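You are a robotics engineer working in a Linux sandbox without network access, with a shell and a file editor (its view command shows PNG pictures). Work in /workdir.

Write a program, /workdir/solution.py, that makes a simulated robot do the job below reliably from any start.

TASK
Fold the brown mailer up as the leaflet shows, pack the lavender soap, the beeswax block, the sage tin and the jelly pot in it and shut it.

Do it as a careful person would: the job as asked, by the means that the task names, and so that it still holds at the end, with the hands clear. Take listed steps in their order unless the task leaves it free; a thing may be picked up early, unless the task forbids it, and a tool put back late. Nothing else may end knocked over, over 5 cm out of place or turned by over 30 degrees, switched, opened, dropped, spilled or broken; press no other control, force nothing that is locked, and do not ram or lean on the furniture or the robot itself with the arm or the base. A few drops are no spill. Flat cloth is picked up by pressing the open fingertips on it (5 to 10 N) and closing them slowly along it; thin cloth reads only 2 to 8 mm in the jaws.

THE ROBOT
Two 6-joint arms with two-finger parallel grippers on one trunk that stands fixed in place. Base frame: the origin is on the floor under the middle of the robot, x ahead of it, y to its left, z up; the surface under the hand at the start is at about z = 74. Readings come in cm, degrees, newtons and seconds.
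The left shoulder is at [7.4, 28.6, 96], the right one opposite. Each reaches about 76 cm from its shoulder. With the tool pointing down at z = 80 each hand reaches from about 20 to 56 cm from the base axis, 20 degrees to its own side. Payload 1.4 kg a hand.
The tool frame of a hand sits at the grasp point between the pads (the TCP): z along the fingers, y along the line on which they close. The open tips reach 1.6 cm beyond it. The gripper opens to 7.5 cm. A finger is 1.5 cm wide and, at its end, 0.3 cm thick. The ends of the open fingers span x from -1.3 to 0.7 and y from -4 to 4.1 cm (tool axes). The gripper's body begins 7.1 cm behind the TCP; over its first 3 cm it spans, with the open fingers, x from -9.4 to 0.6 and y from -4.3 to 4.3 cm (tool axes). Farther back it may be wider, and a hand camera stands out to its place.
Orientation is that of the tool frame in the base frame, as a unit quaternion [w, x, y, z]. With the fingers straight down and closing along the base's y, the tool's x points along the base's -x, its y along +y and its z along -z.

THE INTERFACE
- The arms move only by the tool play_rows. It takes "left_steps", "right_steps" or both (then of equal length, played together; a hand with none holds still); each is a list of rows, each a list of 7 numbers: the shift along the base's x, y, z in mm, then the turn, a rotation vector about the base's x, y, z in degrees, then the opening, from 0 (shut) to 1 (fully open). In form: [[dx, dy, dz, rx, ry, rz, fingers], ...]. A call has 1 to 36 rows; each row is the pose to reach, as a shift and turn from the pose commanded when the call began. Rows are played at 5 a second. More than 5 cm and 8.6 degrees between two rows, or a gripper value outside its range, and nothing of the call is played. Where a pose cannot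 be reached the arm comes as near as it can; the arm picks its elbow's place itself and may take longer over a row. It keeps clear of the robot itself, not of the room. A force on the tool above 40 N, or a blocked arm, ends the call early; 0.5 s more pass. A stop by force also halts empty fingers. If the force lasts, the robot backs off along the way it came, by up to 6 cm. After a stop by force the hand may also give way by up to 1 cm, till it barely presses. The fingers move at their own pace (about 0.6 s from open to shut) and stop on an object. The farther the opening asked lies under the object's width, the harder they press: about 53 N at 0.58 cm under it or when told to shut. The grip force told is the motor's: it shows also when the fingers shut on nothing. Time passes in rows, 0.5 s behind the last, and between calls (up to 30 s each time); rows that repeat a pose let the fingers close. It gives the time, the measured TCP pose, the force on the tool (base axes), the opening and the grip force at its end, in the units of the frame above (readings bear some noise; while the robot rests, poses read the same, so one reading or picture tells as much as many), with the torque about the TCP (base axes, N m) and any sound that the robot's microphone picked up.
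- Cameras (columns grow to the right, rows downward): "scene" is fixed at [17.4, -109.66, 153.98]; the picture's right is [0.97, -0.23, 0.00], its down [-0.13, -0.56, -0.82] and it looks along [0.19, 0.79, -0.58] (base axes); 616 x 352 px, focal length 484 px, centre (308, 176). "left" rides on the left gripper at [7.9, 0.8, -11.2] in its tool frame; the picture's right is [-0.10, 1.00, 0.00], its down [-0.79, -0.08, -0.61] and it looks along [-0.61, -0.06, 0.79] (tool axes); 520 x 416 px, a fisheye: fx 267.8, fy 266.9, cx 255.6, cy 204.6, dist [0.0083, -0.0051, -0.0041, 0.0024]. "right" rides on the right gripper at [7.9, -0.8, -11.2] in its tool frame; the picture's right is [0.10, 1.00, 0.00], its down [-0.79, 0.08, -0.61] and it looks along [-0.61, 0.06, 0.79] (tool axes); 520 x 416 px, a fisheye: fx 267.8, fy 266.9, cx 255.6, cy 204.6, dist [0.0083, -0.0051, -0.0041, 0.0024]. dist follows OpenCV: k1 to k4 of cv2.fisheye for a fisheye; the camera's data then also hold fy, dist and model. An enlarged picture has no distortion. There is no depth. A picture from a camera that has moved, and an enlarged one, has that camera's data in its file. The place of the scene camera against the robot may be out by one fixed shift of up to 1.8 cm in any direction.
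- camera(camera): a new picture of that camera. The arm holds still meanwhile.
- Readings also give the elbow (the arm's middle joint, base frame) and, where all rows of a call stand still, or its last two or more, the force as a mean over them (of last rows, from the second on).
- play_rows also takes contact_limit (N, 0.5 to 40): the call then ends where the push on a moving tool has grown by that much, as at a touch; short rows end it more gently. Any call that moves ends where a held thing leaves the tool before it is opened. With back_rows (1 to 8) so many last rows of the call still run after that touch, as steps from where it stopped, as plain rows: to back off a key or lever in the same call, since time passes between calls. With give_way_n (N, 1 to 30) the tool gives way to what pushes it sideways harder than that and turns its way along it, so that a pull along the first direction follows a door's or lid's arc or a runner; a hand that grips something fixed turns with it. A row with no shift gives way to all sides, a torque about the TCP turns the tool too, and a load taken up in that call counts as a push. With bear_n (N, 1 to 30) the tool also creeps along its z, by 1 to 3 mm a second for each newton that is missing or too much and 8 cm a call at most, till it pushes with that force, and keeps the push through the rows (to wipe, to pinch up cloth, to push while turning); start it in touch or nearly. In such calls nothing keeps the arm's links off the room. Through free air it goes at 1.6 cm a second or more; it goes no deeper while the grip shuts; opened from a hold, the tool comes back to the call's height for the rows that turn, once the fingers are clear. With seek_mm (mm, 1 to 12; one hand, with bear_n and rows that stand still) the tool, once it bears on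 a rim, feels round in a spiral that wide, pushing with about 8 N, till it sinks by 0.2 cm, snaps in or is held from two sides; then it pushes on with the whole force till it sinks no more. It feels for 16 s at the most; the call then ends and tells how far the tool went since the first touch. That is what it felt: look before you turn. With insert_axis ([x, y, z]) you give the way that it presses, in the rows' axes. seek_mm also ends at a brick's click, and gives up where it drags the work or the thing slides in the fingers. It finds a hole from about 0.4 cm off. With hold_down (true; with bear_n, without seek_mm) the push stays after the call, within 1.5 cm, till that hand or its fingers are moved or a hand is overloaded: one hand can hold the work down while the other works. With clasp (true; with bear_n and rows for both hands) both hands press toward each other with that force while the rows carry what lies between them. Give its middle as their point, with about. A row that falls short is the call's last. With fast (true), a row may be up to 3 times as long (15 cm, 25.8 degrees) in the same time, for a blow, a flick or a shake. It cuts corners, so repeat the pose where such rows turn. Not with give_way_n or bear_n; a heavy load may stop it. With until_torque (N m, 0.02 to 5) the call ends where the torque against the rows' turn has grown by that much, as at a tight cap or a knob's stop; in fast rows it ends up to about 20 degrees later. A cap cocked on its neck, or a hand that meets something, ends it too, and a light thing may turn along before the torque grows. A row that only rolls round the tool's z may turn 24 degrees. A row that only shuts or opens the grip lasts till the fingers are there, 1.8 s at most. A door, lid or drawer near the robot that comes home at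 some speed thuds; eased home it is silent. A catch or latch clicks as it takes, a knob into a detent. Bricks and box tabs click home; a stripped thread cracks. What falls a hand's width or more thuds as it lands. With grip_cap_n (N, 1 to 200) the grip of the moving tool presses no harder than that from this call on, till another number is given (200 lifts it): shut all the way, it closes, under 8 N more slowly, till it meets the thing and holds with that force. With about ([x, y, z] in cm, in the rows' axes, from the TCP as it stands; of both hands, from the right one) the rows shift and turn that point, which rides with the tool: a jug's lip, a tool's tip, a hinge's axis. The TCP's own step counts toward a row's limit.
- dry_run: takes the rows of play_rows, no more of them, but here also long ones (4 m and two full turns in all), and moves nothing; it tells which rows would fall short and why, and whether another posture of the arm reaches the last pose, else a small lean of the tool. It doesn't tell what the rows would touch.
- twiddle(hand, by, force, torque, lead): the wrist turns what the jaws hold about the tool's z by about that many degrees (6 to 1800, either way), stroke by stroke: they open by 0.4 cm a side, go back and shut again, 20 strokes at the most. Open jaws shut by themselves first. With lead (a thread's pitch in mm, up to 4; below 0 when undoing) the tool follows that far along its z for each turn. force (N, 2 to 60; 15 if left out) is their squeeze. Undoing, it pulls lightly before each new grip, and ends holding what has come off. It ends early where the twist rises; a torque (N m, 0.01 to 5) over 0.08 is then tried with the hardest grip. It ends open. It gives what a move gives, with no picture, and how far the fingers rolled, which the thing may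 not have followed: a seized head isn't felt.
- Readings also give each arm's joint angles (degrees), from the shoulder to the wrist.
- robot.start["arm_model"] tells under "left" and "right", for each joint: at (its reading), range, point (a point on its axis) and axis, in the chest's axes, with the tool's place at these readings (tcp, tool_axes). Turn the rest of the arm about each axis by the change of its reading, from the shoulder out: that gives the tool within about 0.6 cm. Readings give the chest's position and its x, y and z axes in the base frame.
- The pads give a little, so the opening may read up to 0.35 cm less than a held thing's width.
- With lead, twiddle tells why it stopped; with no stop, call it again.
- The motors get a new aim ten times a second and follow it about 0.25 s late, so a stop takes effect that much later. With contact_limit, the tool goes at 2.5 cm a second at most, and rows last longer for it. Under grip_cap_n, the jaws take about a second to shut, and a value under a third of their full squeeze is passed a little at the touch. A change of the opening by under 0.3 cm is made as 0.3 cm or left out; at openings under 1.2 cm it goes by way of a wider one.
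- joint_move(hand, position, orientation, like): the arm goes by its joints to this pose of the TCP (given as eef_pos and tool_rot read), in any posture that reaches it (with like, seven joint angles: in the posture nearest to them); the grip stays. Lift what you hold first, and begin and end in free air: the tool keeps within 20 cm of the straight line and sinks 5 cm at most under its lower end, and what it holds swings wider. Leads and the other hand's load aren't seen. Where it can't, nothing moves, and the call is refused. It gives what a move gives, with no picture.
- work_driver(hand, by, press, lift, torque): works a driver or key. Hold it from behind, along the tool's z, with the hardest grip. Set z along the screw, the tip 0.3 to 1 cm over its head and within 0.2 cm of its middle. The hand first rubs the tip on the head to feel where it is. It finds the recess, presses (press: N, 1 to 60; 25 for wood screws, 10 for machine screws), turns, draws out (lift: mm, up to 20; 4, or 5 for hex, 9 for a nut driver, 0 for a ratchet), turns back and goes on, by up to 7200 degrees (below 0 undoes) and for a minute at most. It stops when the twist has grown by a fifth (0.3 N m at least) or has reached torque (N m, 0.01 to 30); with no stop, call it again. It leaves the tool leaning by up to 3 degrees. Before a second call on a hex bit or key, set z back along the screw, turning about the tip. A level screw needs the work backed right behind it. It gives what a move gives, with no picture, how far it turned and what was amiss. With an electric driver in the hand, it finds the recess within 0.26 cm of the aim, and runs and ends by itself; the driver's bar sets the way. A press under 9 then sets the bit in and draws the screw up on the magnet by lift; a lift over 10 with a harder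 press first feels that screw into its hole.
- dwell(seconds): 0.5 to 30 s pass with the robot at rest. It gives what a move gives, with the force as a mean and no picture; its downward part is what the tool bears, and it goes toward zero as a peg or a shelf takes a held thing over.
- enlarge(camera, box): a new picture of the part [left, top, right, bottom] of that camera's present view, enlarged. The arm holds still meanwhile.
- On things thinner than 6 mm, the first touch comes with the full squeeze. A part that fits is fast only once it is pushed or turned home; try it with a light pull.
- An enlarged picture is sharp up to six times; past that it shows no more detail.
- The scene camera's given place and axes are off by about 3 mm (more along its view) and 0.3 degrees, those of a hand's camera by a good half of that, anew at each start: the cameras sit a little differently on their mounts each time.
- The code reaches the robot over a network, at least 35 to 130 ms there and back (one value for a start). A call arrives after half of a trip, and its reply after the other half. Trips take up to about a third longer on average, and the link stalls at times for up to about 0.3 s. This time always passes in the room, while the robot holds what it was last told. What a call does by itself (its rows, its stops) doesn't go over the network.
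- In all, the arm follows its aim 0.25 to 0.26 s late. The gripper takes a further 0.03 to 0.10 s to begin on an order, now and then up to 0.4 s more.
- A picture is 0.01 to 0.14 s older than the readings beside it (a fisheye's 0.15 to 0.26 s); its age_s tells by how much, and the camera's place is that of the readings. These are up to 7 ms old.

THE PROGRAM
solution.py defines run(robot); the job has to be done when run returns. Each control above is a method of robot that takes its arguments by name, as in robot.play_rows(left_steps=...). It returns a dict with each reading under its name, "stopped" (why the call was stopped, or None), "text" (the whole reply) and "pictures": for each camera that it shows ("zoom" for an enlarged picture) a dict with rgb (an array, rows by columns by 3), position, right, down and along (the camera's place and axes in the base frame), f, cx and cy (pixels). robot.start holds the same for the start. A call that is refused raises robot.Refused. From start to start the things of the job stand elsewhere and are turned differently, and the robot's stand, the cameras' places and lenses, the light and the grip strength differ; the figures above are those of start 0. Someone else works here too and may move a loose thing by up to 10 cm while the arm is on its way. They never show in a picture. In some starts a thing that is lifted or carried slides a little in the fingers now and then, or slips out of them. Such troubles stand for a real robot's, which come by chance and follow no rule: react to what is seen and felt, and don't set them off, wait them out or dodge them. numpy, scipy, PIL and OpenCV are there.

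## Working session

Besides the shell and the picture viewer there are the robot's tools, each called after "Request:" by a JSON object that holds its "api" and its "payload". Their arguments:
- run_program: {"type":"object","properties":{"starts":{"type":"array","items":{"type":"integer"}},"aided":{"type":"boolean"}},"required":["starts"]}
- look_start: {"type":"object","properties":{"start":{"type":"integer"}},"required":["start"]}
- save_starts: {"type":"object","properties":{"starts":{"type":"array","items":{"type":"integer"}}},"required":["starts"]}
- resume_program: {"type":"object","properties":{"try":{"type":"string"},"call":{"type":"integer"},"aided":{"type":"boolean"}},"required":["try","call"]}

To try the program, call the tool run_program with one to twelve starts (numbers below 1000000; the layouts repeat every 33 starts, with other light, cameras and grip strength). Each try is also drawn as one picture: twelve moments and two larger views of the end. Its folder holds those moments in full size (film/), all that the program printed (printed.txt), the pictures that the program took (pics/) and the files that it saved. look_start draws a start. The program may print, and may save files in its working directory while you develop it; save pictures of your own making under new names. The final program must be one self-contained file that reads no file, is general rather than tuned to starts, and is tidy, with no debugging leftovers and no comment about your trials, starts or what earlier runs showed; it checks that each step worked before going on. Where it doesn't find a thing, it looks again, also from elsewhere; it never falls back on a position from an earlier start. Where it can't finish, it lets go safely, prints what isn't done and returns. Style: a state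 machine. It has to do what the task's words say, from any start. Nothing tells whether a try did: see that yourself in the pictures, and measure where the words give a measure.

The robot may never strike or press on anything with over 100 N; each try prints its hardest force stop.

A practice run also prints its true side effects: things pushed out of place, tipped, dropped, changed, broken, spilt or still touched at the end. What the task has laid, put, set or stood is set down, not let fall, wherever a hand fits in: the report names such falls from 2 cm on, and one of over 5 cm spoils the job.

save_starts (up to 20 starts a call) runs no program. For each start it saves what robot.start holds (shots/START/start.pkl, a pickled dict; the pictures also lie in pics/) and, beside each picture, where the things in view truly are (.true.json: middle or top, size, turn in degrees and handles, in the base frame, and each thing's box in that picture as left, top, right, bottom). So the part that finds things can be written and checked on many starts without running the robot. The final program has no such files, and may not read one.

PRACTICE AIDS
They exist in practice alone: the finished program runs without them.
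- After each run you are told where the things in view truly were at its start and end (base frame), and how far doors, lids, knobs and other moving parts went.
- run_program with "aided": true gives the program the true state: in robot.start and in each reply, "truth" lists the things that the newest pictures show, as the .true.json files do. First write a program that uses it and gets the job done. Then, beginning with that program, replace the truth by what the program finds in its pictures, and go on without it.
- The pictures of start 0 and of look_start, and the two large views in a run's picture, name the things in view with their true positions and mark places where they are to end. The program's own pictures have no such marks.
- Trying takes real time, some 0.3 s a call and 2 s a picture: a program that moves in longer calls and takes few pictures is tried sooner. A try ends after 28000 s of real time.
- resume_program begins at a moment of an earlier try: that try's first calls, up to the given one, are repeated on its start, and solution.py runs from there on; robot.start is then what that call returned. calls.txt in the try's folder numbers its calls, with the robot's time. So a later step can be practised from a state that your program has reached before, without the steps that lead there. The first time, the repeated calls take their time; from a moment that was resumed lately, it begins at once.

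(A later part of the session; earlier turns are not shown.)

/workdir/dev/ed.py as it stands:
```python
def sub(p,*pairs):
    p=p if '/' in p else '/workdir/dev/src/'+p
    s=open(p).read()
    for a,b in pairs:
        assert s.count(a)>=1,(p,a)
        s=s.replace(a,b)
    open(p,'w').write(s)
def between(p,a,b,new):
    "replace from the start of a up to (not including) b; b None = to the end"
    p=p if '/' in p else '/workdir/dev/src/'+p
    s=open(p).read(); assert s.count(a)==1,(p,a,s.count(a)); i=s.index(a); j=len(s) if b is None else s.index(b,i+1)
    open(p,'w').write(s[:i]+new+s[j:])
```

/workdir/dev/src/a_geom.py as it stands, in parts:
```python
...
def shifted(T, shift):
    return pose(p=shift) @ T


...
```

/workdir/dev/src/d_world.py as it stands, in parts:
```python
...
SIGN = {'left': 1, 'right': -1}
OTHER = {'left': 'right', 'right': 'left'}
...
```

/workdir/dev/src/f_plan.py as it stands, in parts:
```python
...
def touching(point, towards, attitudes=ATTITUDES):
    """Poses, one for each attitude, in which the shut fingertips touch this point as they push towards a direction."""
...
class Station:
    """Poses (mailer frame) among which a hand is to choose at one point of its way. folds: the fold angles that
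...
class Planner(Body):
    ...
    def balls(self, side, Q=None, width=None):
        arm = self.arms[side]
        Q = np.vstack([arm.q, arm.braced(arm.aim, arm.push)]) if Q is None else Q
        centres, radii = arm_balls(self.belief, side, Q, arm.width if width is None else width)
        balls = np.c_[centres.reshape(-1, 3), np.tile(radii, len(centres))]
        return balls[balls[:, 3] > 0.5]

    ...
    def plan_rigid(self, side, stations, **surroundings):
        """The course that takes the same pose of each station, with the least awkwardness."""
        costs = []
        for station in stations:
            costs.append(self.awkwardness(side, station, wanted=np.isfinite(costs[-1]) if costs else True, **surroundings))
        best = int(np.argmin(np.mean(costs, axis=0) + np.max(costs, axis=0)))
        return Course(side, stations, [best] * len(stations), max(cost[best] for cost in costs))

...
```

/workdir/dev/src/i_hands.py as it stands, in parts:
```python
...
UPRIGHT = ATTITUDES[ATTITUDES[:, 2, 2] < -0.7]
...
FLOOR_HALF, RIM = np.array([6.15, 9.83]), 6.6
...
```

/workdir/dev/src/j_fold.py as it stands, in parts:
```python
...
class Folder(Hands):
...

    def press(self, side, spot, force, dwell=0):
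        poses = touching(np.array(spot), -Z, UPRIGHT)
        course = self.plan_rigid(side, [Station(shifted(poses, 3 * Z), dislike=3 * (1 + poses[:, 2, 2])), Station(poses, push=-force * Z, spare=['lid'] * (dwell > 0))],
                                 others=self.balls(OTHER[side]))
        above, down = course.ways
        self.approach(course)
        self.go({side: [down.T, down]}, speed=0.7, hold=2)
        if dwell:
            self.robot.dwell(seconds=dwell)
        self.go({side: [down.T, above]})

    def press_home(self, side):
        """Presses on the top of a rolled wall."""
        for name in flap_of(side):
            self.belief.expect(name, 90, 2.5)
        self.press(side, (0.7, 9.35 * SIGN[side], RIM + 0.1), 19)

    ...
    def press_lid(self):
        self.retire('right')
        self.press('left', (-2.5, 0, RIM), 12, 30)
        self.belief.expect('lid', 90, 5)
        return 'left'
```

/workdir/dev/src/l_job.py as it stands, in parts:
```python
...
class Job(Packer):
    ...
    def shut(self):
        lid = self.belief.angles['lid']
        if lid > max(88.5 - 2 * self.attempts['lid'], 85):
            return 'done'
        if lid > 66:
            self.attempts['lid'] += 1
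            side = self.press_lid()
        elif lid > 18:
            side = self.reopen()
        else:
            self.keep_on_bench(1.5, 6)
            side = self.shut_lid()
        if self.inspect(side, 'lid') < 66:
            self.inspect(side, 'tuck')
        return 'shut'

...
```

```bash
cd /workdir/dev && cat src/f_plan.py
```

```text
# ---------------------------------------------------------------- keeping clear of things

PLATE_FRONT, PLATE_TOP = 15.0, 90.5
BLADE = ((1.2, -0.5, 0.4), (0.0, -1.5, 0.55), (-1.5, -2.8, 1.0), (-3.0, -4.0, 1.5), (-4.4, -5.4, 2.1), (-5.6, -8.2, 2.3))


def hand_balls(width):
    """Balls (x, y, z, radius; tool frame) that fill the hand, the fingers first."""
    fingers = [(x, s * min(width / 2 + t / 2, 4.3 - t / 2), z, max(t / 2, 0.3))
               for z, far, t in BLADE for s in (1, -1)
               for x in np.linspace(0.65 - max(t / 2, 0.3), far, 2 + int(-far / 1.8))]
    body = [(x, y, -7.55, 1.25) for x in (-8.3, -5.7, -3.1, -0.5) for y in (-3.2, -1.1, 1.1, 3.2)]
    wrist = [(-4.45, 0, z, 3.2) for z in (-11.0, -14.5, -18.0)]
    camera = [(7.9, 0, -11.2, 2.2), (4.5, 0, -11.3, 1.0), (2.5, 0, -11.3, 1.0), (0, 0, -11.3, 1.5)]
    return np.array(fingers + body + wrist + camera), len(fingers)


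def arm_balls(belief, side, Q, width, load=None):
    """Centres (postures, balls, 3) and radii of the balls that fill hand and forearm."""
    joints, foot, tip = belief.errors(side)
    R, p, points, axes = belief.chains[side].forward_many(np.atleast_2d(Q) + joints)
    balls, _ = hand_balls(width)
    if load is not None:
        balls = np.vstack([balls, load])
    s = np.linspace(0, 1, 6)[None, :, None]
    centres = np.concatenate([np.einsum('nij,mj->nmi', R, balls[:, :3] + tip) + p[:, None],
                              points[:, 2:3] * (1 - s) + points[:, 3:4] * s,
                              points[:, 4:5] + np.array([0.0, 3.8])[:, None] * axes[:, 4:5]], axis=1) + foot
    return centres, np.r_[balls[:, 3], 6.5, 6.5, 6.0, 5.2, 4.4, 4.4, 3.8, 4.3]


def room_needed(width, count):
    """Room (cm) that each of an arm's balls should keep from the things; none for the fingertips."""
    balls, _ = hand_balls(width)
    away = np.hypot(balls[:, 0], TIP - balls[:, 2])
    return np.r_[np.where(away < 2.0, 0.0, np.minimum(0.13 * away, 1.3)), np.full(count - len(balls), 1.5)]


def penalty(ratio):
    """Small where there is more room than needed (ratio 1), steep where there is none."""
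    return np.exp(np.minimum(3 * (0.5 - ratio), 8))


def make_panel_points(step=0.7):
    grid = np.stack(np.meshgrid(np.arange(-13, 31, step), np.arange(-24, 24, step)), -1).reshape(-1, 2)
    points = {}
    for i, name in enumerate(NAMES):
        inner = grid[inside_outline(PANELS[name][3], grid)]
        points[name] = np.vstack([np.c_[inner, np.full(len(inner), CARD / 2)], EDGE_PLACE[EDGE_PANEL == i]])
    return points


PANEL_POINTS = make_panel_points()


def mailer_points(box, angles, names=NAMES):
    poses = panel_poses(angles)
    return np.vstack([apply(box @ poses[name], PANEL_POINTS[name]) for name in names])


def tree_of(points):
    return cKDTree(points, leafsize=32, balanced_tree=False, compact_nodes=False)


def room_to(tree, centres, radii, enough=4.0):
    """Per posture and ball, the room to a tree's nearest point, up to what is enough."""
    room, bounds = np.zeros(centres.shape[:2]), np.ceil(radii + enough)
    for bound in np.unique(bounds):
        room[:, bounds == bound] = tree.query(centres[:, bounds == bound], distance_upper_bound=bound)[0]
    return np.minimum(room - radii, enough)


def room_to_plate(centres, radii):
    beyond = np.maximum(centres[..., [0, 2]] - (PLATE_FRONT, PLATE_TOP), 0)
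    return (np.linalg.norm(beyond, axis=-1) - radii).min(axis=-1)


def room_between(centres, radii, others):
    """Per posture, the room between its balls and other balls (x, y, z, radius)."""
    room, k = np.full(len(centres), 8.0), radii > 0.5
    for radius in np.unique(others[:, 3]):
        room = np.minimum(room, room_to(tree_of(others[others[:, 3] == radius, :3]), centres[:, k], radii[k] + radius, 8.0).min(axis=1))
    return room


class Route:
    """Finds a way in joint space that keeps one arm off the table, the robot and a cloud of points."""

    def __init__(self, belief, side, width, cloud, other, load=None):
        self.belief, self.side, self.width, self.load = belief, side, width, load
        self.tree, self.other = tree_of(cloud), other
        self.range = belief.chains[side].range + (6, -6)
        self.random = np.random.default_rng(0)

    def room(self, Q):
        """Per posture: room (cm) to the things, the table, the robot's plate and the other arm."""
        centres, radii = arm_balls(self.belief, self.side, Q, self.width, self.load)
        things = room_to(self.tree, centres, radii, 3.2).min(axis=1)
        table = (centres[..., 2] - radii).min(axis=1) - TABLE
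        return np.c_[things, table, room_to_plate(centres, radii), room_between(centres, radii, self.other)]

    def free(self, a, b):
        count = 2 + int(np.abs(b - a) @ (0.9, 0.9, 0.8, 0.5, 0.4, 0.25) / 1.2)
        Q = a + np.linspace(0, 1, count)[:, None] * (b - a)
        need = np.tile((self.berth, 2.0, 1.0, 3.5), (count, 1))
        for end, room in self.ends:
            away = np.abs(Q - end) @ (0.7, 0.7, 0.6, 0.4, 0.3, 0.15)
            need = np.minimum(need, room - 0.25 + self.flare * np.maximum(away[:, None] - 3, 0))
        return (self.room(Q[::4]) >= need[::4]).all() and (self.room(Q) >= need).all()

    def find(self, start, goal):
        """Postures from start to goal, with a wide berth if that can be had; the room that is asked for flares out from that at the ends."""
        self.ends = list(zip((start, goal), self.room(np.array([start, goal]))))
        for self.berth, self.flare, attempts in ((3.1, 0.25, 120), (2.2, 0.12, 700)):
            path = self.search(start, goal, attempts)
            if path:
                return path
        return None

    def exits(self, end):
        """Short paths from a posture: none, and those on which the tool rises or draws back."""
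        T, paths = self.belief.tool(self.side, end), [[end]]
        for way in (Z, -T[:3, 2], unit(Z - 0.4 * X)):
            path = [end]
            for distance in (3, 6, 10):
                q = self.belief.joints_for(self.side, shifted(T, distance * way), path[-1])
                if not self.free(path[-1], q):
                    break
                path = path + [q]
                paths.append(path)
        return paths

    def search(self, start, goal, attempts):
        if self.free(start, goal):
            return [start, goal]
        trees = [self.exits(start), self.exits(goal)]
        for attempt in range(attempts):
            mine, theirs = trees[attempt % 2], trees[1 - attempt % 2]
            spread = np.array([14, 14, 16, 18, 18, 20]) * min(0.4 + attempt / 60, 2.0)
            aim = start + self.random.random() * (goal - start) + spread * self.random.normal(size=6)
            aim = np.clip(aim, *self.range.T)
            branch = min(mine, key=lambda path: np.abs(path[-1] - aim).sum())
            reach = np.abs(aim - branch[-1]).max()
            aim = branch[-1] + (aim - branch[-1]) * min(1.0, self.random.uniform(4, 40) / reach)
            if not self.free(branch[-1], aim):
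                continue
            mine.append(branch + [aim])
            for path in sorted(theirs, key=lambda path: np.abs(path[-1] - aim).sum())[:2]:
                if self.free(aim, path[-1]):
                    whole = mine[-1] + path[::-1]
                    return self.shortened(whole if attempt % 2 == 0 else whole[::-1])
        return None

    def shortened(self, path):
        for _ in range(2):
            path = [a + s * (b - a) for a, b in zip(path, path[1:]) for s in (0, 0.5)] + [path[-1]]
            short, i = [path[0]], 0
            while i < len(path) - 1:
                i = next((j for j in range(len(path) - 1, i + 1, -1) if self.free(path[i], path[j])), i + 1)
                short.append(path[i])
            path = short
        return path


# ---------------------------------------------------------------- choosing how a hand stands

AWKWARD = 3.0
NOTHING = np.zeros((0, 4))
EYE, SIGHT = np.array([7.9, 0, -11.2]), unit([-0.3, 0, 1])


def hand(tip, along, back):
    """Tool pose with the fingers' ends at tip, pointing along, the camera's side towards back."""
    z = unit(along)
    x = unit(np.asarray(back, float) - z * np.dot(back, z))
    return pose(np.array([x, np.cross(z, x), z]).T, np.asarray(tip, float) - TIP * z)


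def pad(tip, along, back, push, width):
    """The same for the open finger whose inner face leads in the direction of push."""
    T = hand(tip, along, back)
    return T @ pose(p=np.sign(T[:3, 1] @ push) * width / 2 * Y)


def drawn_back(T, distance):
    return T @ pose(p=-distance * Z)


def leaning(towards, degrees):
    """Finger direction: down, leaning by degrees towards a heading."""
    return heading(towards) * np.sin(np.radians(degrees)) - Z * np.cos(np.radians(degrees))


def slanting(ahead, left):
    """Finger direction: down, leaning by these degrees towards x and towards y."""
    return unit([np.tan(np.radians(ahead)), np.tan(np.radians(left)), -1])


def make_attitudes():
    """Turns of a hand: fingers down or leaning by up to 70 degrees, rolled in steps of 20."""
    return np.array([turn(heading(towards + 90), -lean) @ turn(Z, back) @ np.diag([1.0, -1, -1])
                     for lean in range(0, 71, 10)
                     for towards in np.linspace(0, 360, max(1, round(36 * np.sin(np.radians(lean)))), endpoint=False)
                     for back in range(0, 360, 20)])


ATTITUDES = make_attitudes()


def touching(point, towards, attitudes=ATTITUDES):
    """Poses, one for each attitude, in which the shut fingertips touch this point as they push towards a direction."""
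    poses = np.tile(np.eye(4), (len(attitudes), 1, 1))
    slopes = towards @ attitudes[:, :, :2]
    corner = np.einsum('nij,nj->ni', attitudes[:, :, :2], np.clip(8 * slopes, -1, 1) * (0.6, 0.3))
    poses[:, :3, :3] = attitudes
    poses[:, :3, 3] = point - corner - TIP * attitudes[:, :, 2]
    return poses


def viewing(point, distance, attitudes=ATTITUDES):
    """Poses, one for each attitude, in which the hand's camera has a free view of a point."""
    poses = np.tile(np.eye(4), (len(attitudes), 1, 1))
    poses[:, :3, :3] = attitudes
    poses[:, :3, 3] = point - attitudes @ (EYE + distance * SIGHT)
    return poses


class Station:
    """Poses (mailer frame) among which a hand is to choose at one point of its way. folds: the fold angles that
    will have changed by then; spare: the panels that the hand is to touch there; place: where the mailer will have got to."""

    def __init__(self, poses, grip=0.0, push=(0, 0, 0), folds=None, spare=(), dislike=0.0, place=None):
        self.poses, self.grip, self.push, self.place = np.array(poses), grip, np.array(push, float), place
        self.folds, self.spare, self.dislike = folds or {}, spare, dislike + np.zeros(len(poses))

    def way(self, i):
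        return Way(self.poses[i], self.grip, self.push)


class Course:
    """The pose that a hand has chosen at each of its stations, and the greatest awkwardness among them."""

    def __init__(self, side, stations, picks, cost):
        self.side, self.stations, self.picks, self.cost = side, stations, picks, cost
        self.ways = [station.way(i) for station, i in zip(stations, picks)]


class Planner(Body):
    """Chooses poses and routes that keep clear of the mailer, the other things and the robot."""

    def __init__(self, robot):
        super().__init__(robot)
        self.cloud = np.array([[200.0, 0, 0]])

    def balls(self, side, Q=None, width=None):
        arm = self.arms[side]
        Q = np.vstack([arm.q, arm.braced(arm.aim, arm.push)]) if Q is None else Q
        centres, radii = arm_balls(self.belief, side, Q, arm.width if width is None else width)
        balls = np.c_[centres.reshape(-1, 3), np.tile(radii, len(centres))]
        return balls[balls[:, 3] > 0.5]

    def swept(self, course):
        """Balls that fill the room which an arm takes up along its course."""
        box, balls = self.belief.box, []
        for way in course.ways:
            q = self.belief.postures(course.side, box @ way.T[None])[0]
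            balls.append(self.balls(course.side, np.vstack([q, self.arms[course.side].braced(q, box[:3, :3] @ way.push)]), way.grip))
        balls = np.vstack(balls)
        return balls[np.unique(np.round(balls * (1, 1, 1, 10)), axis=0, return_index=True)[1]]

    def mailer(self, folds=None, spare=(), place=None):
        return mailer_points(self.belief.box if place is None else place, {**self.belief.angles, **(folds or {})},
                             [name for name in NAMES if name not in spare])

    def wake(self, course):
        """Points that fill the room through which the card swings along a course."""
        marks = [{**self.belief.angles, **station.folds} for station in course.stations]
        points = np.vstack([self.mailer({name: a[name] + s * (b[name] - a[name]) for name in a})
                            for a, b in zip(marks, marks[1:]) if a != b for s in np.linspace(0, 1, 7)] + [self.mailer()])
        return points[np.unique(np.round(points) @ (1, 1e3, 1e6), return_index=True)[1]]

    def awkwardness(self, side, station, others=NOTHING, cloud=NOTHING[:, :3], wanted=True):
        """For each pose of a station, a cost that grows as it nears the joints' ends, the things, the robot or other balls."""
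        arm, box = self.arms[side], self.belief.box if station.place is None else station.place
        Q, room = self.belief.postures(side, box @ station.poses)
        braced = arm.braced(Q, box[:3, :3] @ station.push)
        room = np.minimum(room, arm.chain.room(braced) + 2)
        total = np.full(len(Q), np.inf)
        i = np.flatnonzero((room > 3) & np.isfinite(station.dislike) & wanted)
        if not len(i):
            return total
        centres, radii = arm_balls(self.belief, side, Q[i], station.grip)
        need = room_needed(station.grip, len(radii))
        k = need > 0
        card = tree_of(np.vstack([self.mailer(station.folds, station.spare, box), cloud]))
        free = np.minimum(room_to(card, centres[:, k], radii[k] + CARD / 2, 2 * need[k]), centres[:, k, 2] - TABLE - radii[k])
        cost = penalty(room[i] / 14) + penalty((free / need[k]).min(axis=1)) + station.dislike[i]
        keep = cost < max(cost.min(), AWKWARD) + 2
        i, cost, centres = i[keep], cost[keep], centres[keep]
        free = room_to(tree_of(self.cloud), centres, radii)
        cost += penalty((free / np.maximum(need, 0.4)).min(axis=1))
        centres, radii = np.concatenate([centres, arm_balls(self.belief, side, braced[i], station.grip)[0]], axis=1), np.r_[radii, radii]
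        cost += penalty((room_to_plate(centres, radii) - self.plate_margin) / 2)
        for part in np.array_split(np.argsort(cost), 1 + len(i) * len(others) // 200000):
            if cost[part[0]] < total.min():
                total[i[part]] = cost[part] + penalty((room_between(centres[part], radii, others) - 1.5) / 3)
        return total

    def plan_rigid(self, side, stations, **surroundings):
        """The course that takes the same pose of each station, with the least awkwardness."""
        costs = []
        for station in stations:
            costs.append(self.awkwardness(side, station, wanted=np.isfinite(costs[-1]) if costs else True, **surroundings))
        best = int(np.argmin(np.mean(costs, axis=0) + np.max(costs, axis=0)))
        return Course(side, stations, [best] * len(stations), max(cost[best] for cost in costs))

    def plan_supple(self, side, stations, **surroundings):
        """The course with the least awkwardness and turning in all."""
        costs = [self.awkwardness(side, station, **surroundings) for station in stations]
        usable = [np.argsort(cost)[:max(1, min(500, np.isfinite(cost).sum()))] for cost in costs]
        quats = [Rot.from_matrix(station.poses[i, :3, :3]).as_quat() for station, i in zip(stations, usable)]
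        total, came = costs[0][usable[0]], []
        for k in range(1, len(stations)):
            turned = 2 * np.degrees(np.arccos(np.minimum(np.abs(quats[k - 1] @ quats[k].T), 1)))
            paths = total[:, None] + (turned / 32) ** 2 + np.maximum(turned - 35, 0)
            came.append(paths.argmin(axis=0))
            total = paths.min(axis=0) + costs[k][usable[k]]
        chain = [int(total.argmin())]
        for step in reversed(came):
            chain.insert(0, step[chain[0]])
        picks = [i[k] for i, k in zip(usable, chain)]
        return Course(side, stations, picks, max(total.min() / len(stations), *(cost[i] for cost, i in zip(costs, picks))))

    def route(self, side, way, load=None):
        """Postures that take one tool through free air to a pose (base frame); None if no way is found."""
        arm = self.arms[side]
        width = max(arm.grip if way.grip is None else way.grip, arm.width)
        route = Route(self.belief, side, width, np.vstack([self.cloud, self.mailer()]), self.balls(OTHER[side]), load)
        return route.find(arm.aim, self.posture(side, way.T))
```

```bash
cd /workdir/dev && python3 - <<'E'
from ed import sub
sub('j_fold.py',
("""    def press(self, side, spot, force, dwell=0):
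        poses = touching(np.array(spot), -Z, UPRIGHT)
        course = self.plan_rigid(side, [Station(shifted(poses, 3 * Z), dislike=3 * (1 + poses[:, 2, 2])), Station(poses, push=-force * Z, spare=['lid'] * (dwell > 0))],
                                 others=self.balls(OTHER[side]))
""","""    def press(self, side, spot, attitudes, force, dwell=0, spare=()):
        poses = touching(np.array(spot), -Z, attitudes)
        stations = [Station(shifted(poses, 3 * Z), dislike=3 * (1 + poses[:, 2, 2])), Station(poses, push=-force * Z, spare=spare)]
        course = self.plan_rigid(side, stations, others=self.balls(OTHER[side]))
"""),
('''        """Presses on the top of a rolled wall."""''','''        """Presses on the top of a rolled wall; the fingers lean ahead, which keeps the forearm off the lid."""'''),
("self.press(side, (0.7, 9.35 * SIGN[side], RIM + 0.1), 19)","self.press(side, (0.7, 9.35 * SIGN[side], RIM + 0.1), UPRIGHT[UPRIGHT[:, 0, 2] > 0.1], 19)"),
("self.press('left', (-2.5, 0, RIM), 12, 30)","self.press('left', (-2.5, 0, RIM), UPRIGHT, 12, 30, ['lid'])"))
sub('l_job.py',
("        if lid > max(88.5 - 2 * self.attempts['lid'], 85):","        if self.attempts['lid'] and lid > max(88.5 - 2 * self.attempts['lid'], 85):"))
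E
cat src/g_things.py src/h_look.py src/k_pack.py
```

```text
# ---------------------------------------------------------------- the goods

WORK_AREA = 10, 78, 62


def plum(brown, green):
    return ramp(0.25 * brown - green, 0.08, 0.15) * ramp(-green, -0.02, 0.04) * ramp(brown, 0.02, 0.12)


def sage(brown, green):
    return ramp(green - 0.3 * brown, 0.02, 0.12) * ramp(-brown, -0.7, -0.5)


def lavender(brown, green):
    return ramp(-green - 0.4 * brown, 0.06, 0.2)


def honey(brown, green):
    return ramp(brown, 0.45, 0.8) * ramp(green - 0.24 * brown, -0.035, 0.015)


def prism_edges(corners, low, high, step=0.6):
    """Samples (point, way along, normals of the two faces, way out) on the edges of an upright prism."""
    rows = []
    normals = [np.cross(unit(b - a), Z) for a, b in zip(corners, np.roll(corners, -1, axis=0))]
    for a, b, n, before in zip(corners, np.roll(corners, -1, axis=0), normals, np.roll(normals, 1, axis=0)):
        for p, q, m in ((a + low * Z, b + low * Z, -Z), (a + high * Z, b + high * Z, Z), (a + low * Z, a + high * Z, before)):
            count = max(1, round(np.linalg.norm(q - p) / step))
            rows += [(p + (k + 0.5) / count * (q - p), (q - p) / count, n, m, n + m) for k in range(count)]
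    return np.array(rows)


def painted(edges, face, out):
    """The same samples as the border of a colour on one of their faces."""
    return np.stack([edges[:, 0], edges[:, 1], edges[:, face], 0 * edges[:, 0], edges[:, out]], axis=1)


def circle(diameter):
    return np.array([heading(a) for a in range(0, 360, 15)]) * diameter / 2


def oblong(length, width):
    return np.array([(1, 1, 0), (-1, 1, 0), (-1, -1, 0), (1, -1, 0)]) * (length / 2, width / 2, 0)


class Thing:
    """One of the goods. Its frame lies in the middle of its underside, x along its length."""

    def __init__(self, name, size, least, tint, tinted, plain=np.zeros((0, 5, 3))):
        """least: the score below which a picture does not show it; tinted: the edges at which its colour ends; plain: the other edges of its outline."""
        self.name, self.size, self.round, self.tint = name, np.array(size), size[0] == size[1], tint
        self.edges, self.tinted = np.vstack([tinted, plain]), np.arange(len(tinted) + len(plain)) < len(tinted)
        rim = prism_edges(circle(size[0]) if self.round else oblong(*size[:2]), 0, 0)[:, 0]
        self.shell = np.unique(np.vstack([rim + z * Z for z in np.linspace(0.3, size[2], 5)] + [rim * k + size[2] * Z for k in (0.3, 0.65)]), axis=0)
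        self.least, self.pose, self.fallen = least, None, None

    def likeness(self, view, poses, reach):
        """For each of its poses (camera's frame), how well the picture bears out its colour's border and its outline."""
        points, along, first, second, out = np.einsum('kij,mnj->nkmi', poses[:, :3, :3], self.edges, optimize=True)
        points = points + poses[:, None, :3, 3]
        across = np.cross(along, points)
        length = np.linalg.norm(across, axis=2) + 1e-9
        weights = length * (((first * points).sum(axis=2) < 0) != ((second * points).sum(axis=2) < 0))
        across *= (np.sign((across * out).sum(axis=2)) * reach / view.f[0] * np.linalg.norm(points, axis=2) / length)[..., None]
        soft = cv2.GaussianBlur(view.colours, (0, 0), 0.8)
        image = cv2.GaussianBlur(np.dstack([view.colours, self.tint(soft[..., 1], soft[..., 2])]), (0, 0), reach / 2.5)
        step = sample(image, view.project(points - across)) - sample(image, view.project(points + across))
        values = np.where(self.tinted, step[..., 3], ramp(np.abs(step[..., :3]) @ (0.7, 1, 2), 0.05, 0.4))
        shares = [(values * weights)[:, k].sum(axis=1) / (weights[:, k].sum(axis=1) + 1e-9) for k in (self.tinted, ~self.tinted) if k.any()]
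        return np.mean(shares, axis=0)

    def fit(self, view, camera, guess, shift, rise, degrees):
        """Its pose near a guess (both in the camera pose's frame of reference), and how well it fits."""
        random, best = np.random.default_rng(0), np.zeros((1, 4))
        spread = np.array([shift, shift, rise, 0 if self.round else degrees])
        pixels = view.f[0] / np.linalg.norm(guess[:3, 3] - camera[:3, 3])
        for count, scale, reach in ((400, 1.0, 0.45), (200, 0.3, 0.25), (120, 0.1, 0.12), (80, 0.04, 0.12)):
            draws = np.vstack([best, best[random.integers(len(best), size=count)] + scale * random.normal(size=(count, 4))])
            poses = np.tile(np.eye(4), (len(draws), 1, 1))
            poses[:, :3, :3], poses[:, :3, 3] = turns(Z, draws[:, 3] * spread[3]).as_matrix(), draws[:, :3] * spread[:3]
            scores = self.likeness(view, inverse(camera) @ guess @ poses, max(reach * pixels, 1.8))
            order = np.argsort(0.01 * draws[:, 2] ** 2 - scores)
            best = draws[order[:8]]
        return guess @ poses[order[0]], scores[order[0]]

    def sightings(self, view, camera):
        """Poses on the table (base frame) at which the picture may show it, with their scores."""
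        soft = cv2.GaussianBlur(view.colours, (0, 0), 1.2)
        glow = cv2.GaussianBlur(self.tint(soft[..., 1], soft[..., 2]) * ramp(soft[..., 0], -1.9, -1.5), (0, 0), 5)
        rows, columns = np.nonzero((glow == cv2.dilate(glow, np.ones((25, 25), np.uint8))) & (glow > 0.04))
        found = []
        for k in np.argsort(-glow[rows, columns]):
            ray = camera[:3, :3] @ view.rays([columns[k], rows[k]])
            place = camera[:3, 3] + ray * (TABLE + self.size[2] / 2 - camera[2, 3]) / min(ray[2], -1e-3)
            if WORK_AREA[0] < place[0] < WORK_AREA[1] and abs(place[1]) < WORK_AREA[2] and ray[2] < -0.45 and len(found) < 4:
                ring = view.project(apply(inverse(camera), place + np.vstack([circle(self.size[0] + d) for d in (3, 6)])))
                ground = ramp(sample(view.bare + view.card, ring[None]).mean(), 0.4, 0.75)
                if ground > 0:
                    place, score = self.fit(view, camera, flat_pose(*place[:2], 0), 1.3, 0.8, 90)
                    found.append((place, score * ground))
        return found

    def points(self):
        return apply(self.pose, self.shell)

    def held(self, lean):
        """The tool's pose (own frame) as it holds the thing by its sides, the fingers leaning like this."""
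        along = leaning(0, lean)
        tip = self.size[2] / 2 * Z + 0.7 * along
        tip[2] = max(tip[2], 0.5 + 0.6 * abs(along[0]))
        return hand(tip, along, -X)

    def load(self, held):
        """Balls (tool frame) that fill it as it is held."""
        radius = self.size[2] / 2 + 0.3
        reach = np.maximum(self.size[:2] / 2 - 0.7 * radius, 0)
        centres = [(x * reach[0], y * reach[1], self.size[2] / 2) for x in (-1, 0, 1) for y in (-1, 1)]
        return np.c_[apply(inverse(held), centres), np.full(6, radius)]

    def settings(self, most):
        """The ways in which it can be taken up or set down, turned and tilted by so many degrees at most, and how bad each is."""
        yaws = range(0, 360, 15 if self.round else 180)
        tilts = [(X, 0)] + [(X, a * s) for a in (6, 12, 17, 24, 30) if a <= most for s in (1, -1)] + [(Y, 8), (Y, -8)]
        poses = [pose(turn(Z, yaw) @ turn(axis, tilt), abs(np.radians(tilt)) * (self.size[1::-1] @ axis[:2]) / 2 * Z)
                 for yaw in yaws for axis, tilt in tilts]
        return np.array(poses), np.array([(tilt / 20) ** 2 for _ in yaws for _, tilt in tilts])


def make_things():
    jar, lid = prism_edges(circle(3.95), 0.1, 3.0), prism_edges(circle(4.2), 3.0, 3.85)
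    band, bar = prism_edges(oblong(2.95, 4.3), 0.1, 2.38), prism_edges(oblong(6.8, 4.2), 0.1, 2.3)
    ends = band[:, 2:4, 0] != 0
    return [Thing('jelly pot', (4.3, 4.3, 3.9), 0.45, plum, painted(jar[jar[:, 3, 2] != 0], 2, 3), np.vstack([jar[jar[:, 3, 2] < 1], lid[lid[:, 3, 2] > -1]])),
            Thing('sage tin', (4.9, 4.9, 2.4), 0.25, sage, prism_edges(circle(4.75), 0.08, 2.38)),
            Thing('lavender soap', (7.0, 4.4, 2.4), 0.25, lavender,
                  np.vstack([band[~ends.any(axis=1)], painted(band[ends[:, 0]], 3, 2), painted(band[ends[:, 1]], 2, 3)]), bar[np.abs(bar[:, 0, 0]) > 1.5]),
            Thing('beeswax block', (6.4, 3.2, 2.0), 0.32, honey, prism_edges(oblong(6.28, 3.08), 0.06, 1.94))]


# ---------------------------------------------------------------- moving about and looking

SURVEY = (42, 2), (34, 30), (56, 28)
WIDER_SURVEY = (24, 46), (46, 48), (62, 12), (30, 14)


class Lookout(Planner):
    """Moves the hands in the mailer's frame, and keeps track of the mailer and the goods."""

    def __init__(self, robot):
        super().__init__(robot)
        self.things = make_things()
        self.busy = set()
        self.lenses = {side: View(robot.start['pictures'][side]) for side in SIDES}
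        self.mounts = {side: inverse(self.arms[side].read_pose) @ self.lenses[side].read_pose for side in SIDES}
        self.far_end = 58.0
        self.mind()

    def here(self, side):
        return inverse(self.belief.box) @ self.tool(side)

    def meant(self, side):
        return inverse(self.belief.box) @ self.aimed(side)

    def tip(self, side):
        return apply(self.here(side), TIP * Z)

    def go(self, paths, **options):
        return self.move({side: [way.carried(self.belief.box) for way in ways(path)] for side, path in paths.items()}, **options)

    def grip(self, side, width, **options):
        """Opens or shuts the fingers and waits till they stand still."""
        for _ in range(4):
            before = self.arms[side].width
            self.go({side: Way(self.meant(side), width)}, hold=3, **options)
            if abs(self.arms[side].width - width) < 0.35 or abs(self.arms[side].width - before) < 0.05:
                return

    def bring(self, side, way, load=None):
        """Takes a hand to a pose through free air; the other hand makes room if it is idle."""
        way, other = way.carried(self.belief.box), OTHER[side]
        centres, radii = arm_balls(self.belief, side, self.posture(side, way.T), OPEN)
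        if room_between(centres, radii, self.balls(other))[0] < 5:
            self.retire(other)
        path = self.route(side, way, load)
        if path is None and other not in self.busy:
            self.retire(other)
            path = self.route(side, way, load)
        if path is None or not self.follow(side, path, self.arms[side].grip if way.grip is None else way.grip):
            raise Trouble(f'the {side} hand did not get to {np.round(way.T[:3, 3], 1)}')

    def retire(self, side, may_yield=True):
        """Takes an idle hand out of the way; if the other one hems it in, that goes first."""
        s = SIGN[side]
        way = Way(hand((31, 32 * s, TABLE + 22), leaning(-50 * s, 28), heading(150 * s)))
        if side not in self.busy and gap(way.T, self.aimed(side))[0] > 1.5:
            path = self.route(side, way)
            if path is None and may_yield:
                self.retire(OTHER[side], False)
                path = self.route(side, way)
            if path is None or not self.follow(side, path, 0):
                raise Trouble(f'the {side} hand cannot get out of the way')

    def reach_for(self, side, T):
        """Moves a hand straight towards a pose, as far as the arm reaches."""
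        start = self.meant(side)
        for s in np.linspace(1, 0.1, 10):
            with contextlib.suppress(Trouble):
                return self.go({side: blend(start, T, s)}, speed=1.5)

    def mind(self, but=None, only=None):
        """Has the hands keep off the goods, and off whatever stands behind the place where the blank lay."""
        goods = [thing.points() for thing in (self.things if only is None else only) if thing.pose is not None and thing is not but]
        behind = np.array([(self.far_end + 2 + 0.6 * z, y, TABLE + z) for y in range(-34, 35, 2) for z in range(0, 30, 2)])
        for thing in self.things:
            if thing.pose is not None:
                behind = behind[np.linalg.norm(behind - thing.pose[:3, 3], axis=1) > 8]
        self.cloud = np.vstack([behind] + goods)

    def sight(self, shot):
        return shot['view'], self.belief.tool(shot['side'], shot['q']) @ shot['mount']

    def overlook(self, side, point, distance, slant=0):
        """A picture from above a point (base frame), or from so many degrees off the vertical."""
        poses = viewing(np.array(point, float), distance)
        moved = np.abs(self.belief.postures(side, poses)[0] - self.arms[side].q).max(axis=1)
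        off = np.degrees(np.arccos(-(ATTITUDES @ SIGHT)[:, 2])) - slant
        course = self.plan_rigid(side, [Station(inverse(self.belief.box) @ poses, dislike=(off / 36) ** 2 + moved / 300)])
        if course.cost < AWKWARD:
            self.bring(side, course.ways[0])
        return self.shoot(side)

    def doubt(self):
        """Allows that the mailer has slid a little, and that the folds last worked on did not come out as expected."""
        self.belief.nudged(1.2, 4)
        self.belief.loosen([name for name, doubt in self.belief.doubts.items() if doubt > 6.5], 35)
        self.belief.loosen([name for name, angle in self.belief.angles.items() if abs(angle) > 5], 6)

    def glance(self, side):
        """Looks at the mailer from where a hand is; gives the picture, or None if that does not show it about where it was."""
        shot = self.shoot(side)
        share = self.digest(shot)
        if share is None or share >= FOUND:
            return shot
        self.doubt()
        return shot if (self.digest(shot, SURE) or 0) >= SURE else None

    def watch(self, side):
        shot = self.glance(side)
        if not shot:
            raise Trouble('the mailer is not where it was')
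        return shot

    def arrive(self, side, way):
        """Takes a hand to a pose and looks at the mailer from there, or from above if it shows badly from there."""
        self.bring(side, way)
        self.settle([side])
        if not self.glance(side):
            if (self.digest(self.overlook(side, self.belief.box[:3, 3], 32, 25), SURE) or 0) < SURE:
                raise Trouble('the mailer is not where it was')
            self.bring(side, way)
            self.settle([side])

    def locate_mailer(self, shots, shift, degrees):
        """Searches these pictures for the mailer; tells whether it was found."""
        before = self.belief.copy()
        if shift:
            self.belief.box = search_mailer([self.sight(shot) for shot in shots], self.belief.angles, self.belief.box, shift, degrees)
        self.belief.forget_place(2.0, 4.0)
        if max(self.digest(shot) or 0 for shot in shots) > SURE:
            return True
        self.belief = before
        return False

    def locate_goods(self, shots):
        """Takes each missing thing to lie where these pictures agree best that it does."""
        for thing in reversed(self.things):
            if thing.pose is None:
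                taken = np.array([other.pose[:3, 3] for other in self.things if other.pose is not None] + [0 * Z])
                found = [(place, score) for shot in shots for place, score in thing.sightings(*self.sight(shot))
                         if cdist([place[:3, 3]], taken).min() > 3.2]
                if found:
                    places, scores = map(np.array, zip(*found))
                    votes = (cdist(places[:, :2, 3], places[:, :2, 3]) < 4.5) * scores ** 2
                    near = votes[votes.sum(axis=1).argmax()]
                    if near.sum() > thing.least ** 2:
                        thing.pose = flat_pose(*(near @ places[:, :2, 3] / near.sum()), yaw_of(places[near.argmax()]))

    def clearness(self, side, T, name, angle):
        """How much a hand's camera would tell of a fold."""
        view, camera, angles = self.lenses[side], T @ self.mounts[side], {**self.belief.angles, name: angle}
        edges = visible_edges(view, camera, angles)
        edges = subset(edges, edges['pixel'][:, 1] < 160 + 1.4 * np.abs(edges['pixel'][:, 0] - view.centre[0]))
        balls = self.balls(OTHER[side])
        centres = apply(inverse(self.belief.box @ camera), balls[:, :3])
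        along = np.clip(edges['point'] @ centres.T / dots(edges['point'], edges['point'])[:, None], 0, 1)
        edges = subset(edges, (np.linalg.norm(along[..., None] * edges['point'][:, None] - centres, axis=2) > balls[:, 3] + 0.5).all(axis=1))
        slopes = np.minimum(np.abs(edge_slopes(view, camera, angles, edges)[1][:, NAMES.index(name)]), 1)
        return slopes ** 2 @ np.where(edges['outline'], 1, 0.4) * min(edges['outline'].sum() / 80, 1)

    def vantage(self, side, name, used):
        """A pose from which a fold shows well, unlike those that were used."""
        angle = self.belief.angles[name]
        middle = apply(panel_poses(self.belief.angles)[name], PANEL_POINTS[name].mean(axis=0))
        station = Station(viewing(middle, 25))
        cost = self.awkwardness(side, station, self.balls(OTHER[side]))
        cost += np.abs(self.belief.postures(side, self.belief.box @ station.poses)[0] - self.arms[side].q).max(axis=1) / 200
        cost += 3 * (tree_of(self.mailer()).query(apply(self.belief.box, station.poses[:, :3, 3]))[0] < 5)
        for T in used:
            cost += 3 * (ATTITUDES @ SIGHT @ (T[:3, :3] @ SIGHT) > 0.9)
        order = np.argsort(cost)[:max(1, (cost < 1.3).sum())]
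        picks = order[np.unique(np.round(3.5 * ATTITUDES[order] @ SIGHT), axis=0, return_index=True)[1]]
        return station.poses[min(picks, key=lambda i: cost[i] - sum(np.log(0.3 + self.clearness(side, station.poses[i], name, a))
                                                                    for a in (angle, angle - 20)))]

    def inspect(self, side, name):
        """Measures a fold, from new places till a picture agrees with what was expected or with another picture."""
        guesses, used, misses = [(self.belief.angles[name], np.clip(1.5 * self.belief.doubts[name], 6, 15))], [], 0
        for _ in range(4):
            used.append(self.vantage(side, name, used))
            self.bring(side, Way(used[-1], 0))
            self.belief.expect(name, guesses[0][0], 35)
            misses += not self.glance(side)
            if misses > 1:
                raise Trouble('the mailer is not where it was')
            angle = self.belief.angles[name]
            if self.belief.doubts[name] < 6:
                if any(abs(angle - guess) < within for guess, within in guesses):
                    return angle
                guesses.append((angle, 6))
        self.belief.expect(name, guesses[-1][0], 8)
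        return guesses[-1][0]


# ---------------------------------------------------------------- carrying the goods

SLOTS = {'jelly pot': (3.6, -4.7), 'sage tin': (-2.3, -5.2), 'lavender soap': (-0.4, 5.2), 'beeswax block': (0.1, 0)}


def slot_of(thing):
    return flat_pose(*SLOTS[thing.name], 0, CARD)


def in_tray(places):
    return places[0][2, 3] > CARD / 2


def beyond(point, low, high):
    """How far a point lies outside a rectangle."""
    return np.linalg.norm(point[:2] - np.clip(point[:2], low, high))


def over_floor(point):
    return not beyond(point, 1 - FLOOR_HALF, FLOOR_HALF - 1)


class Packer(Folder):
    """Takes the goods up and sets them down."""

    def __init__(self, robot):
        super().__init__(robot)
        self.carried = self.held = None

    def plan_setting(self, side, thing, held, places, width, heights, tilt):
        """How a hand is to stand at a thing that lies at one of these places, and above it."""
        settings, dislike = thing.settings(tilt)
        poses = (np.array(places)[:, None] @ settings @ held).reshape(-1, 4, 4)
        return self.plan_rigid(side, [Station(poses, width, dislike=np.tile(dislike, len(places)))]
                               + [Station(shifted(poses, z * Z), width) for z in heights])

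    def plan_take(self, side, thing, lean):
        return self.plan_setting(side, thing, thing.held(lean), [inverse(self.belief.box) @ thing.pose], min(thing.size[1] + 2.6, OPEN), (4,), 12)

    def plan_put(self, side, thing, held, places):
        return self.plan_setting(side, thing, held, places, thing.size[1] + 0.7, (3.5, 7.2) if in_tray(places) else (2.3,), 30)

    def plan_carry(self, thing, places):
        """The hand and the lean of its fingers with which a thing gets to one of these places best."""
        best, weight = (AWKWARD, None, None), 1.7 if in_tray(places) else 1.0
        for side in sorted(SIDES, key=lambda side: -SIGN[side] * thing.pose[1, 3]):
            for lean in (35, 25, 40, 30, 45, 15, 0) if in_tray(places) else (25, 35, 15, 45, 0, -12, -24):
                take = self.plan_take(side, thing, lean).cost * weight if best[0] > 0.7 else AWKWARD
                if take < best[0]:
                    put = self.plan_put(side, thing, thing.held(lean), places).cost / weight
                    best = min(best, (max(take, put) + 0.3 * min(take, put), side, lean), key=lambda plan: plan[0])
        return best[1:]

    def spot(self, side, thing, shift, degrees, clearly=1.0):
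        """Fits a thing to a picture from close by; gives the motion from where it was thought to be."""
        before = thing.pose
        found, score = thing.fit(*self.sight(self.shoot(side)), before, shift, 0.5, degrees)
        if score < clearly * thing.least:
            thing.pose = None
            raise Trouble(f'the {thing.name} is not where it was')
        thing.pose = pose(turn(Z, wrap(yaw_of(found) - yaw_of(before), 180)) @ before[:3, :3], found[:3, 3])
        return thing.pose @ inverse(before)

    def draw_near(self, thing):
        """Slides a thing that cannot be grasped where it lies towards the middle of a hand's reach."""
        self.mind(but=thing)
        side, top = max(SIDES, key=lambda side: SIGN[side] * thing.pose[1, 3]), apply(thing.pose, thing.size[2] * Z)
        track = top + np.outer((0, 2, 9), unit((42, 34 * SIGN[side], top[2]) - top))
        course = self.plan_drag(side, apply(inverse(self.belief.box), track))
        self.mind()
        if course.cost >= AWKWARD:
            raise NoRoom(f'no hand gets at the {thing.name}')
        self.retire(OTHER[side])
        self.bring(side, course.ways[0])
        self.settle([side])
        frame = shifted(self.belief.box, apply(self.spot(side, thing, 1.6, 60), top) - top)
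        self.move({side: [way.carried(frame) for way in course.ways[1:]]}, speed=0.7)
        thing.pose = None

    def take_up(self, thing, places):
        self.let_go()
        self.mind(but=thing)
        side, lean = self.plan_carry(thing, places)
        if side is None:
            raise NoRoom(f'no hand can carry the {thing.name}')
        self.retire(OTHER[side])
        for shift, degrees in ((1.6, 60), (0.8, 15), (0.8, 15)):
            self.mind(but=thing)
            course = self.plan_take(side, thing, lean)
            self.mind()
            if course.cost >= AWKWARD:
                raise Trouble(f'the {side} hand finds no room at the {thing.name}')
            self.bring(side, course.ways[1])
            self.settle([side])
            planned = self.belief.box @ course.ways[0].T
            down = self.spot(side, thing, shift, degrees) @ planned
            if np.less(gap(planned, down), (1.0, 8)).all():
                break
        self.move({side: [shifted(down, 3.5 * Z), down]}, speed=1.2)
        self.settle([side], 0.2, 2)
        self.busy.add(side)
        self.grip(side, 0, grip_cap_n=25)
        self.carrier, self.carried = side, thing
        self.held = thing.held(np.degrees(np.arctan2(-down[2, 0], -down[2, 2])))
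        self.check_grip()
        self.move({side: shifted(down, 2.3 * Z)}, speed=1.0)
        self.check_grip()
        self.mind(but=thing)
        self.fit_held(self.shoot(side))

    def check_grip(self):
        thing = self.carried
        if abs(self.arms[self.carrier].width + 0.2 - thing.size[1]) > 0.55:
            tip = self.tip(self.carrier)
            thing.fallen = self.belief.box @ flat_pose(*tip[:2], 0, CARD) if self.locked and over_floor(tip) else None
            self.carrier = self.carried = thing.pose = None
            raise Trouble(f'the {thing.name} is not in the fingers')

    def fit_held(self, shot):
        found, score = self.carried.fit(shot['view'], shot['mount'], inverse(self.held), 0.4, 0.3, 2)
        if score > self.carried.least:
            found[1, 3] = 0
            self.held = inverse(found)

    def set_down(self, places):
        side, thing = self.carrier, self.carried
        self.mind(but=thing)
        course = self.plan_put(side, thing, self.held, places)
        if course.cost >= 2 * AWKWARD:
            raise NoRoom(f'the {side} hand finds no room to set the {thing.name} down')
        setting, rise = course.ways[0].T @ inverse(self.held), course.ways[-1].T[2, 3] - course.ways[0].T[2, 3]
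        self.bring(side, Way(course.ways[-1].T), load=thing.load(self.held))
        self.settle([side])
        self.check_grip()
        self.fit_held(self.watch(side) if rise > 5 else self.shoot(side))
        down = setting @ self.held
        for height in (4.2, 2.0) if rise > 5 else (1.2,):
            self.go({side: shifted(down, height * Z)}, speed=1.0)
            self.settle([side], tries=2)
        for aside in (0, 0.6, -0.6, 1.2, -1.2, 0):
            self.go({side: shifted(down, (0, aside, -0.35))}, speed=0.5)
            if self.here(side)[2, 3] < down[2, 3] + 0.9:
                break
        self.check_grip()
        self.grip(side, course.ways[0].grip if rise > 5 else thing.size[1] + 2)
        place = self.tool(side) @ inverse(self.held)
        thing.pose = flat_pose(*place[:2, 3], yaw_of(place), TABLE + places[0][2, 3])
        self.carrier = self.carried = None
        clear = shifted(down, 2.5 * (Z - down[2, 1] * down[:3, 1]))
        self.go({side: [clear, shifted(clear, (max(rise, 4) - 2.5) * Z)]}, speed=1.0, grip_cap_n=200)
        self.busy.discard(side)
        if not in_tray(places):
            self.spot(side, thing, 0.8, 15, 0.5)
        self.mind()
```

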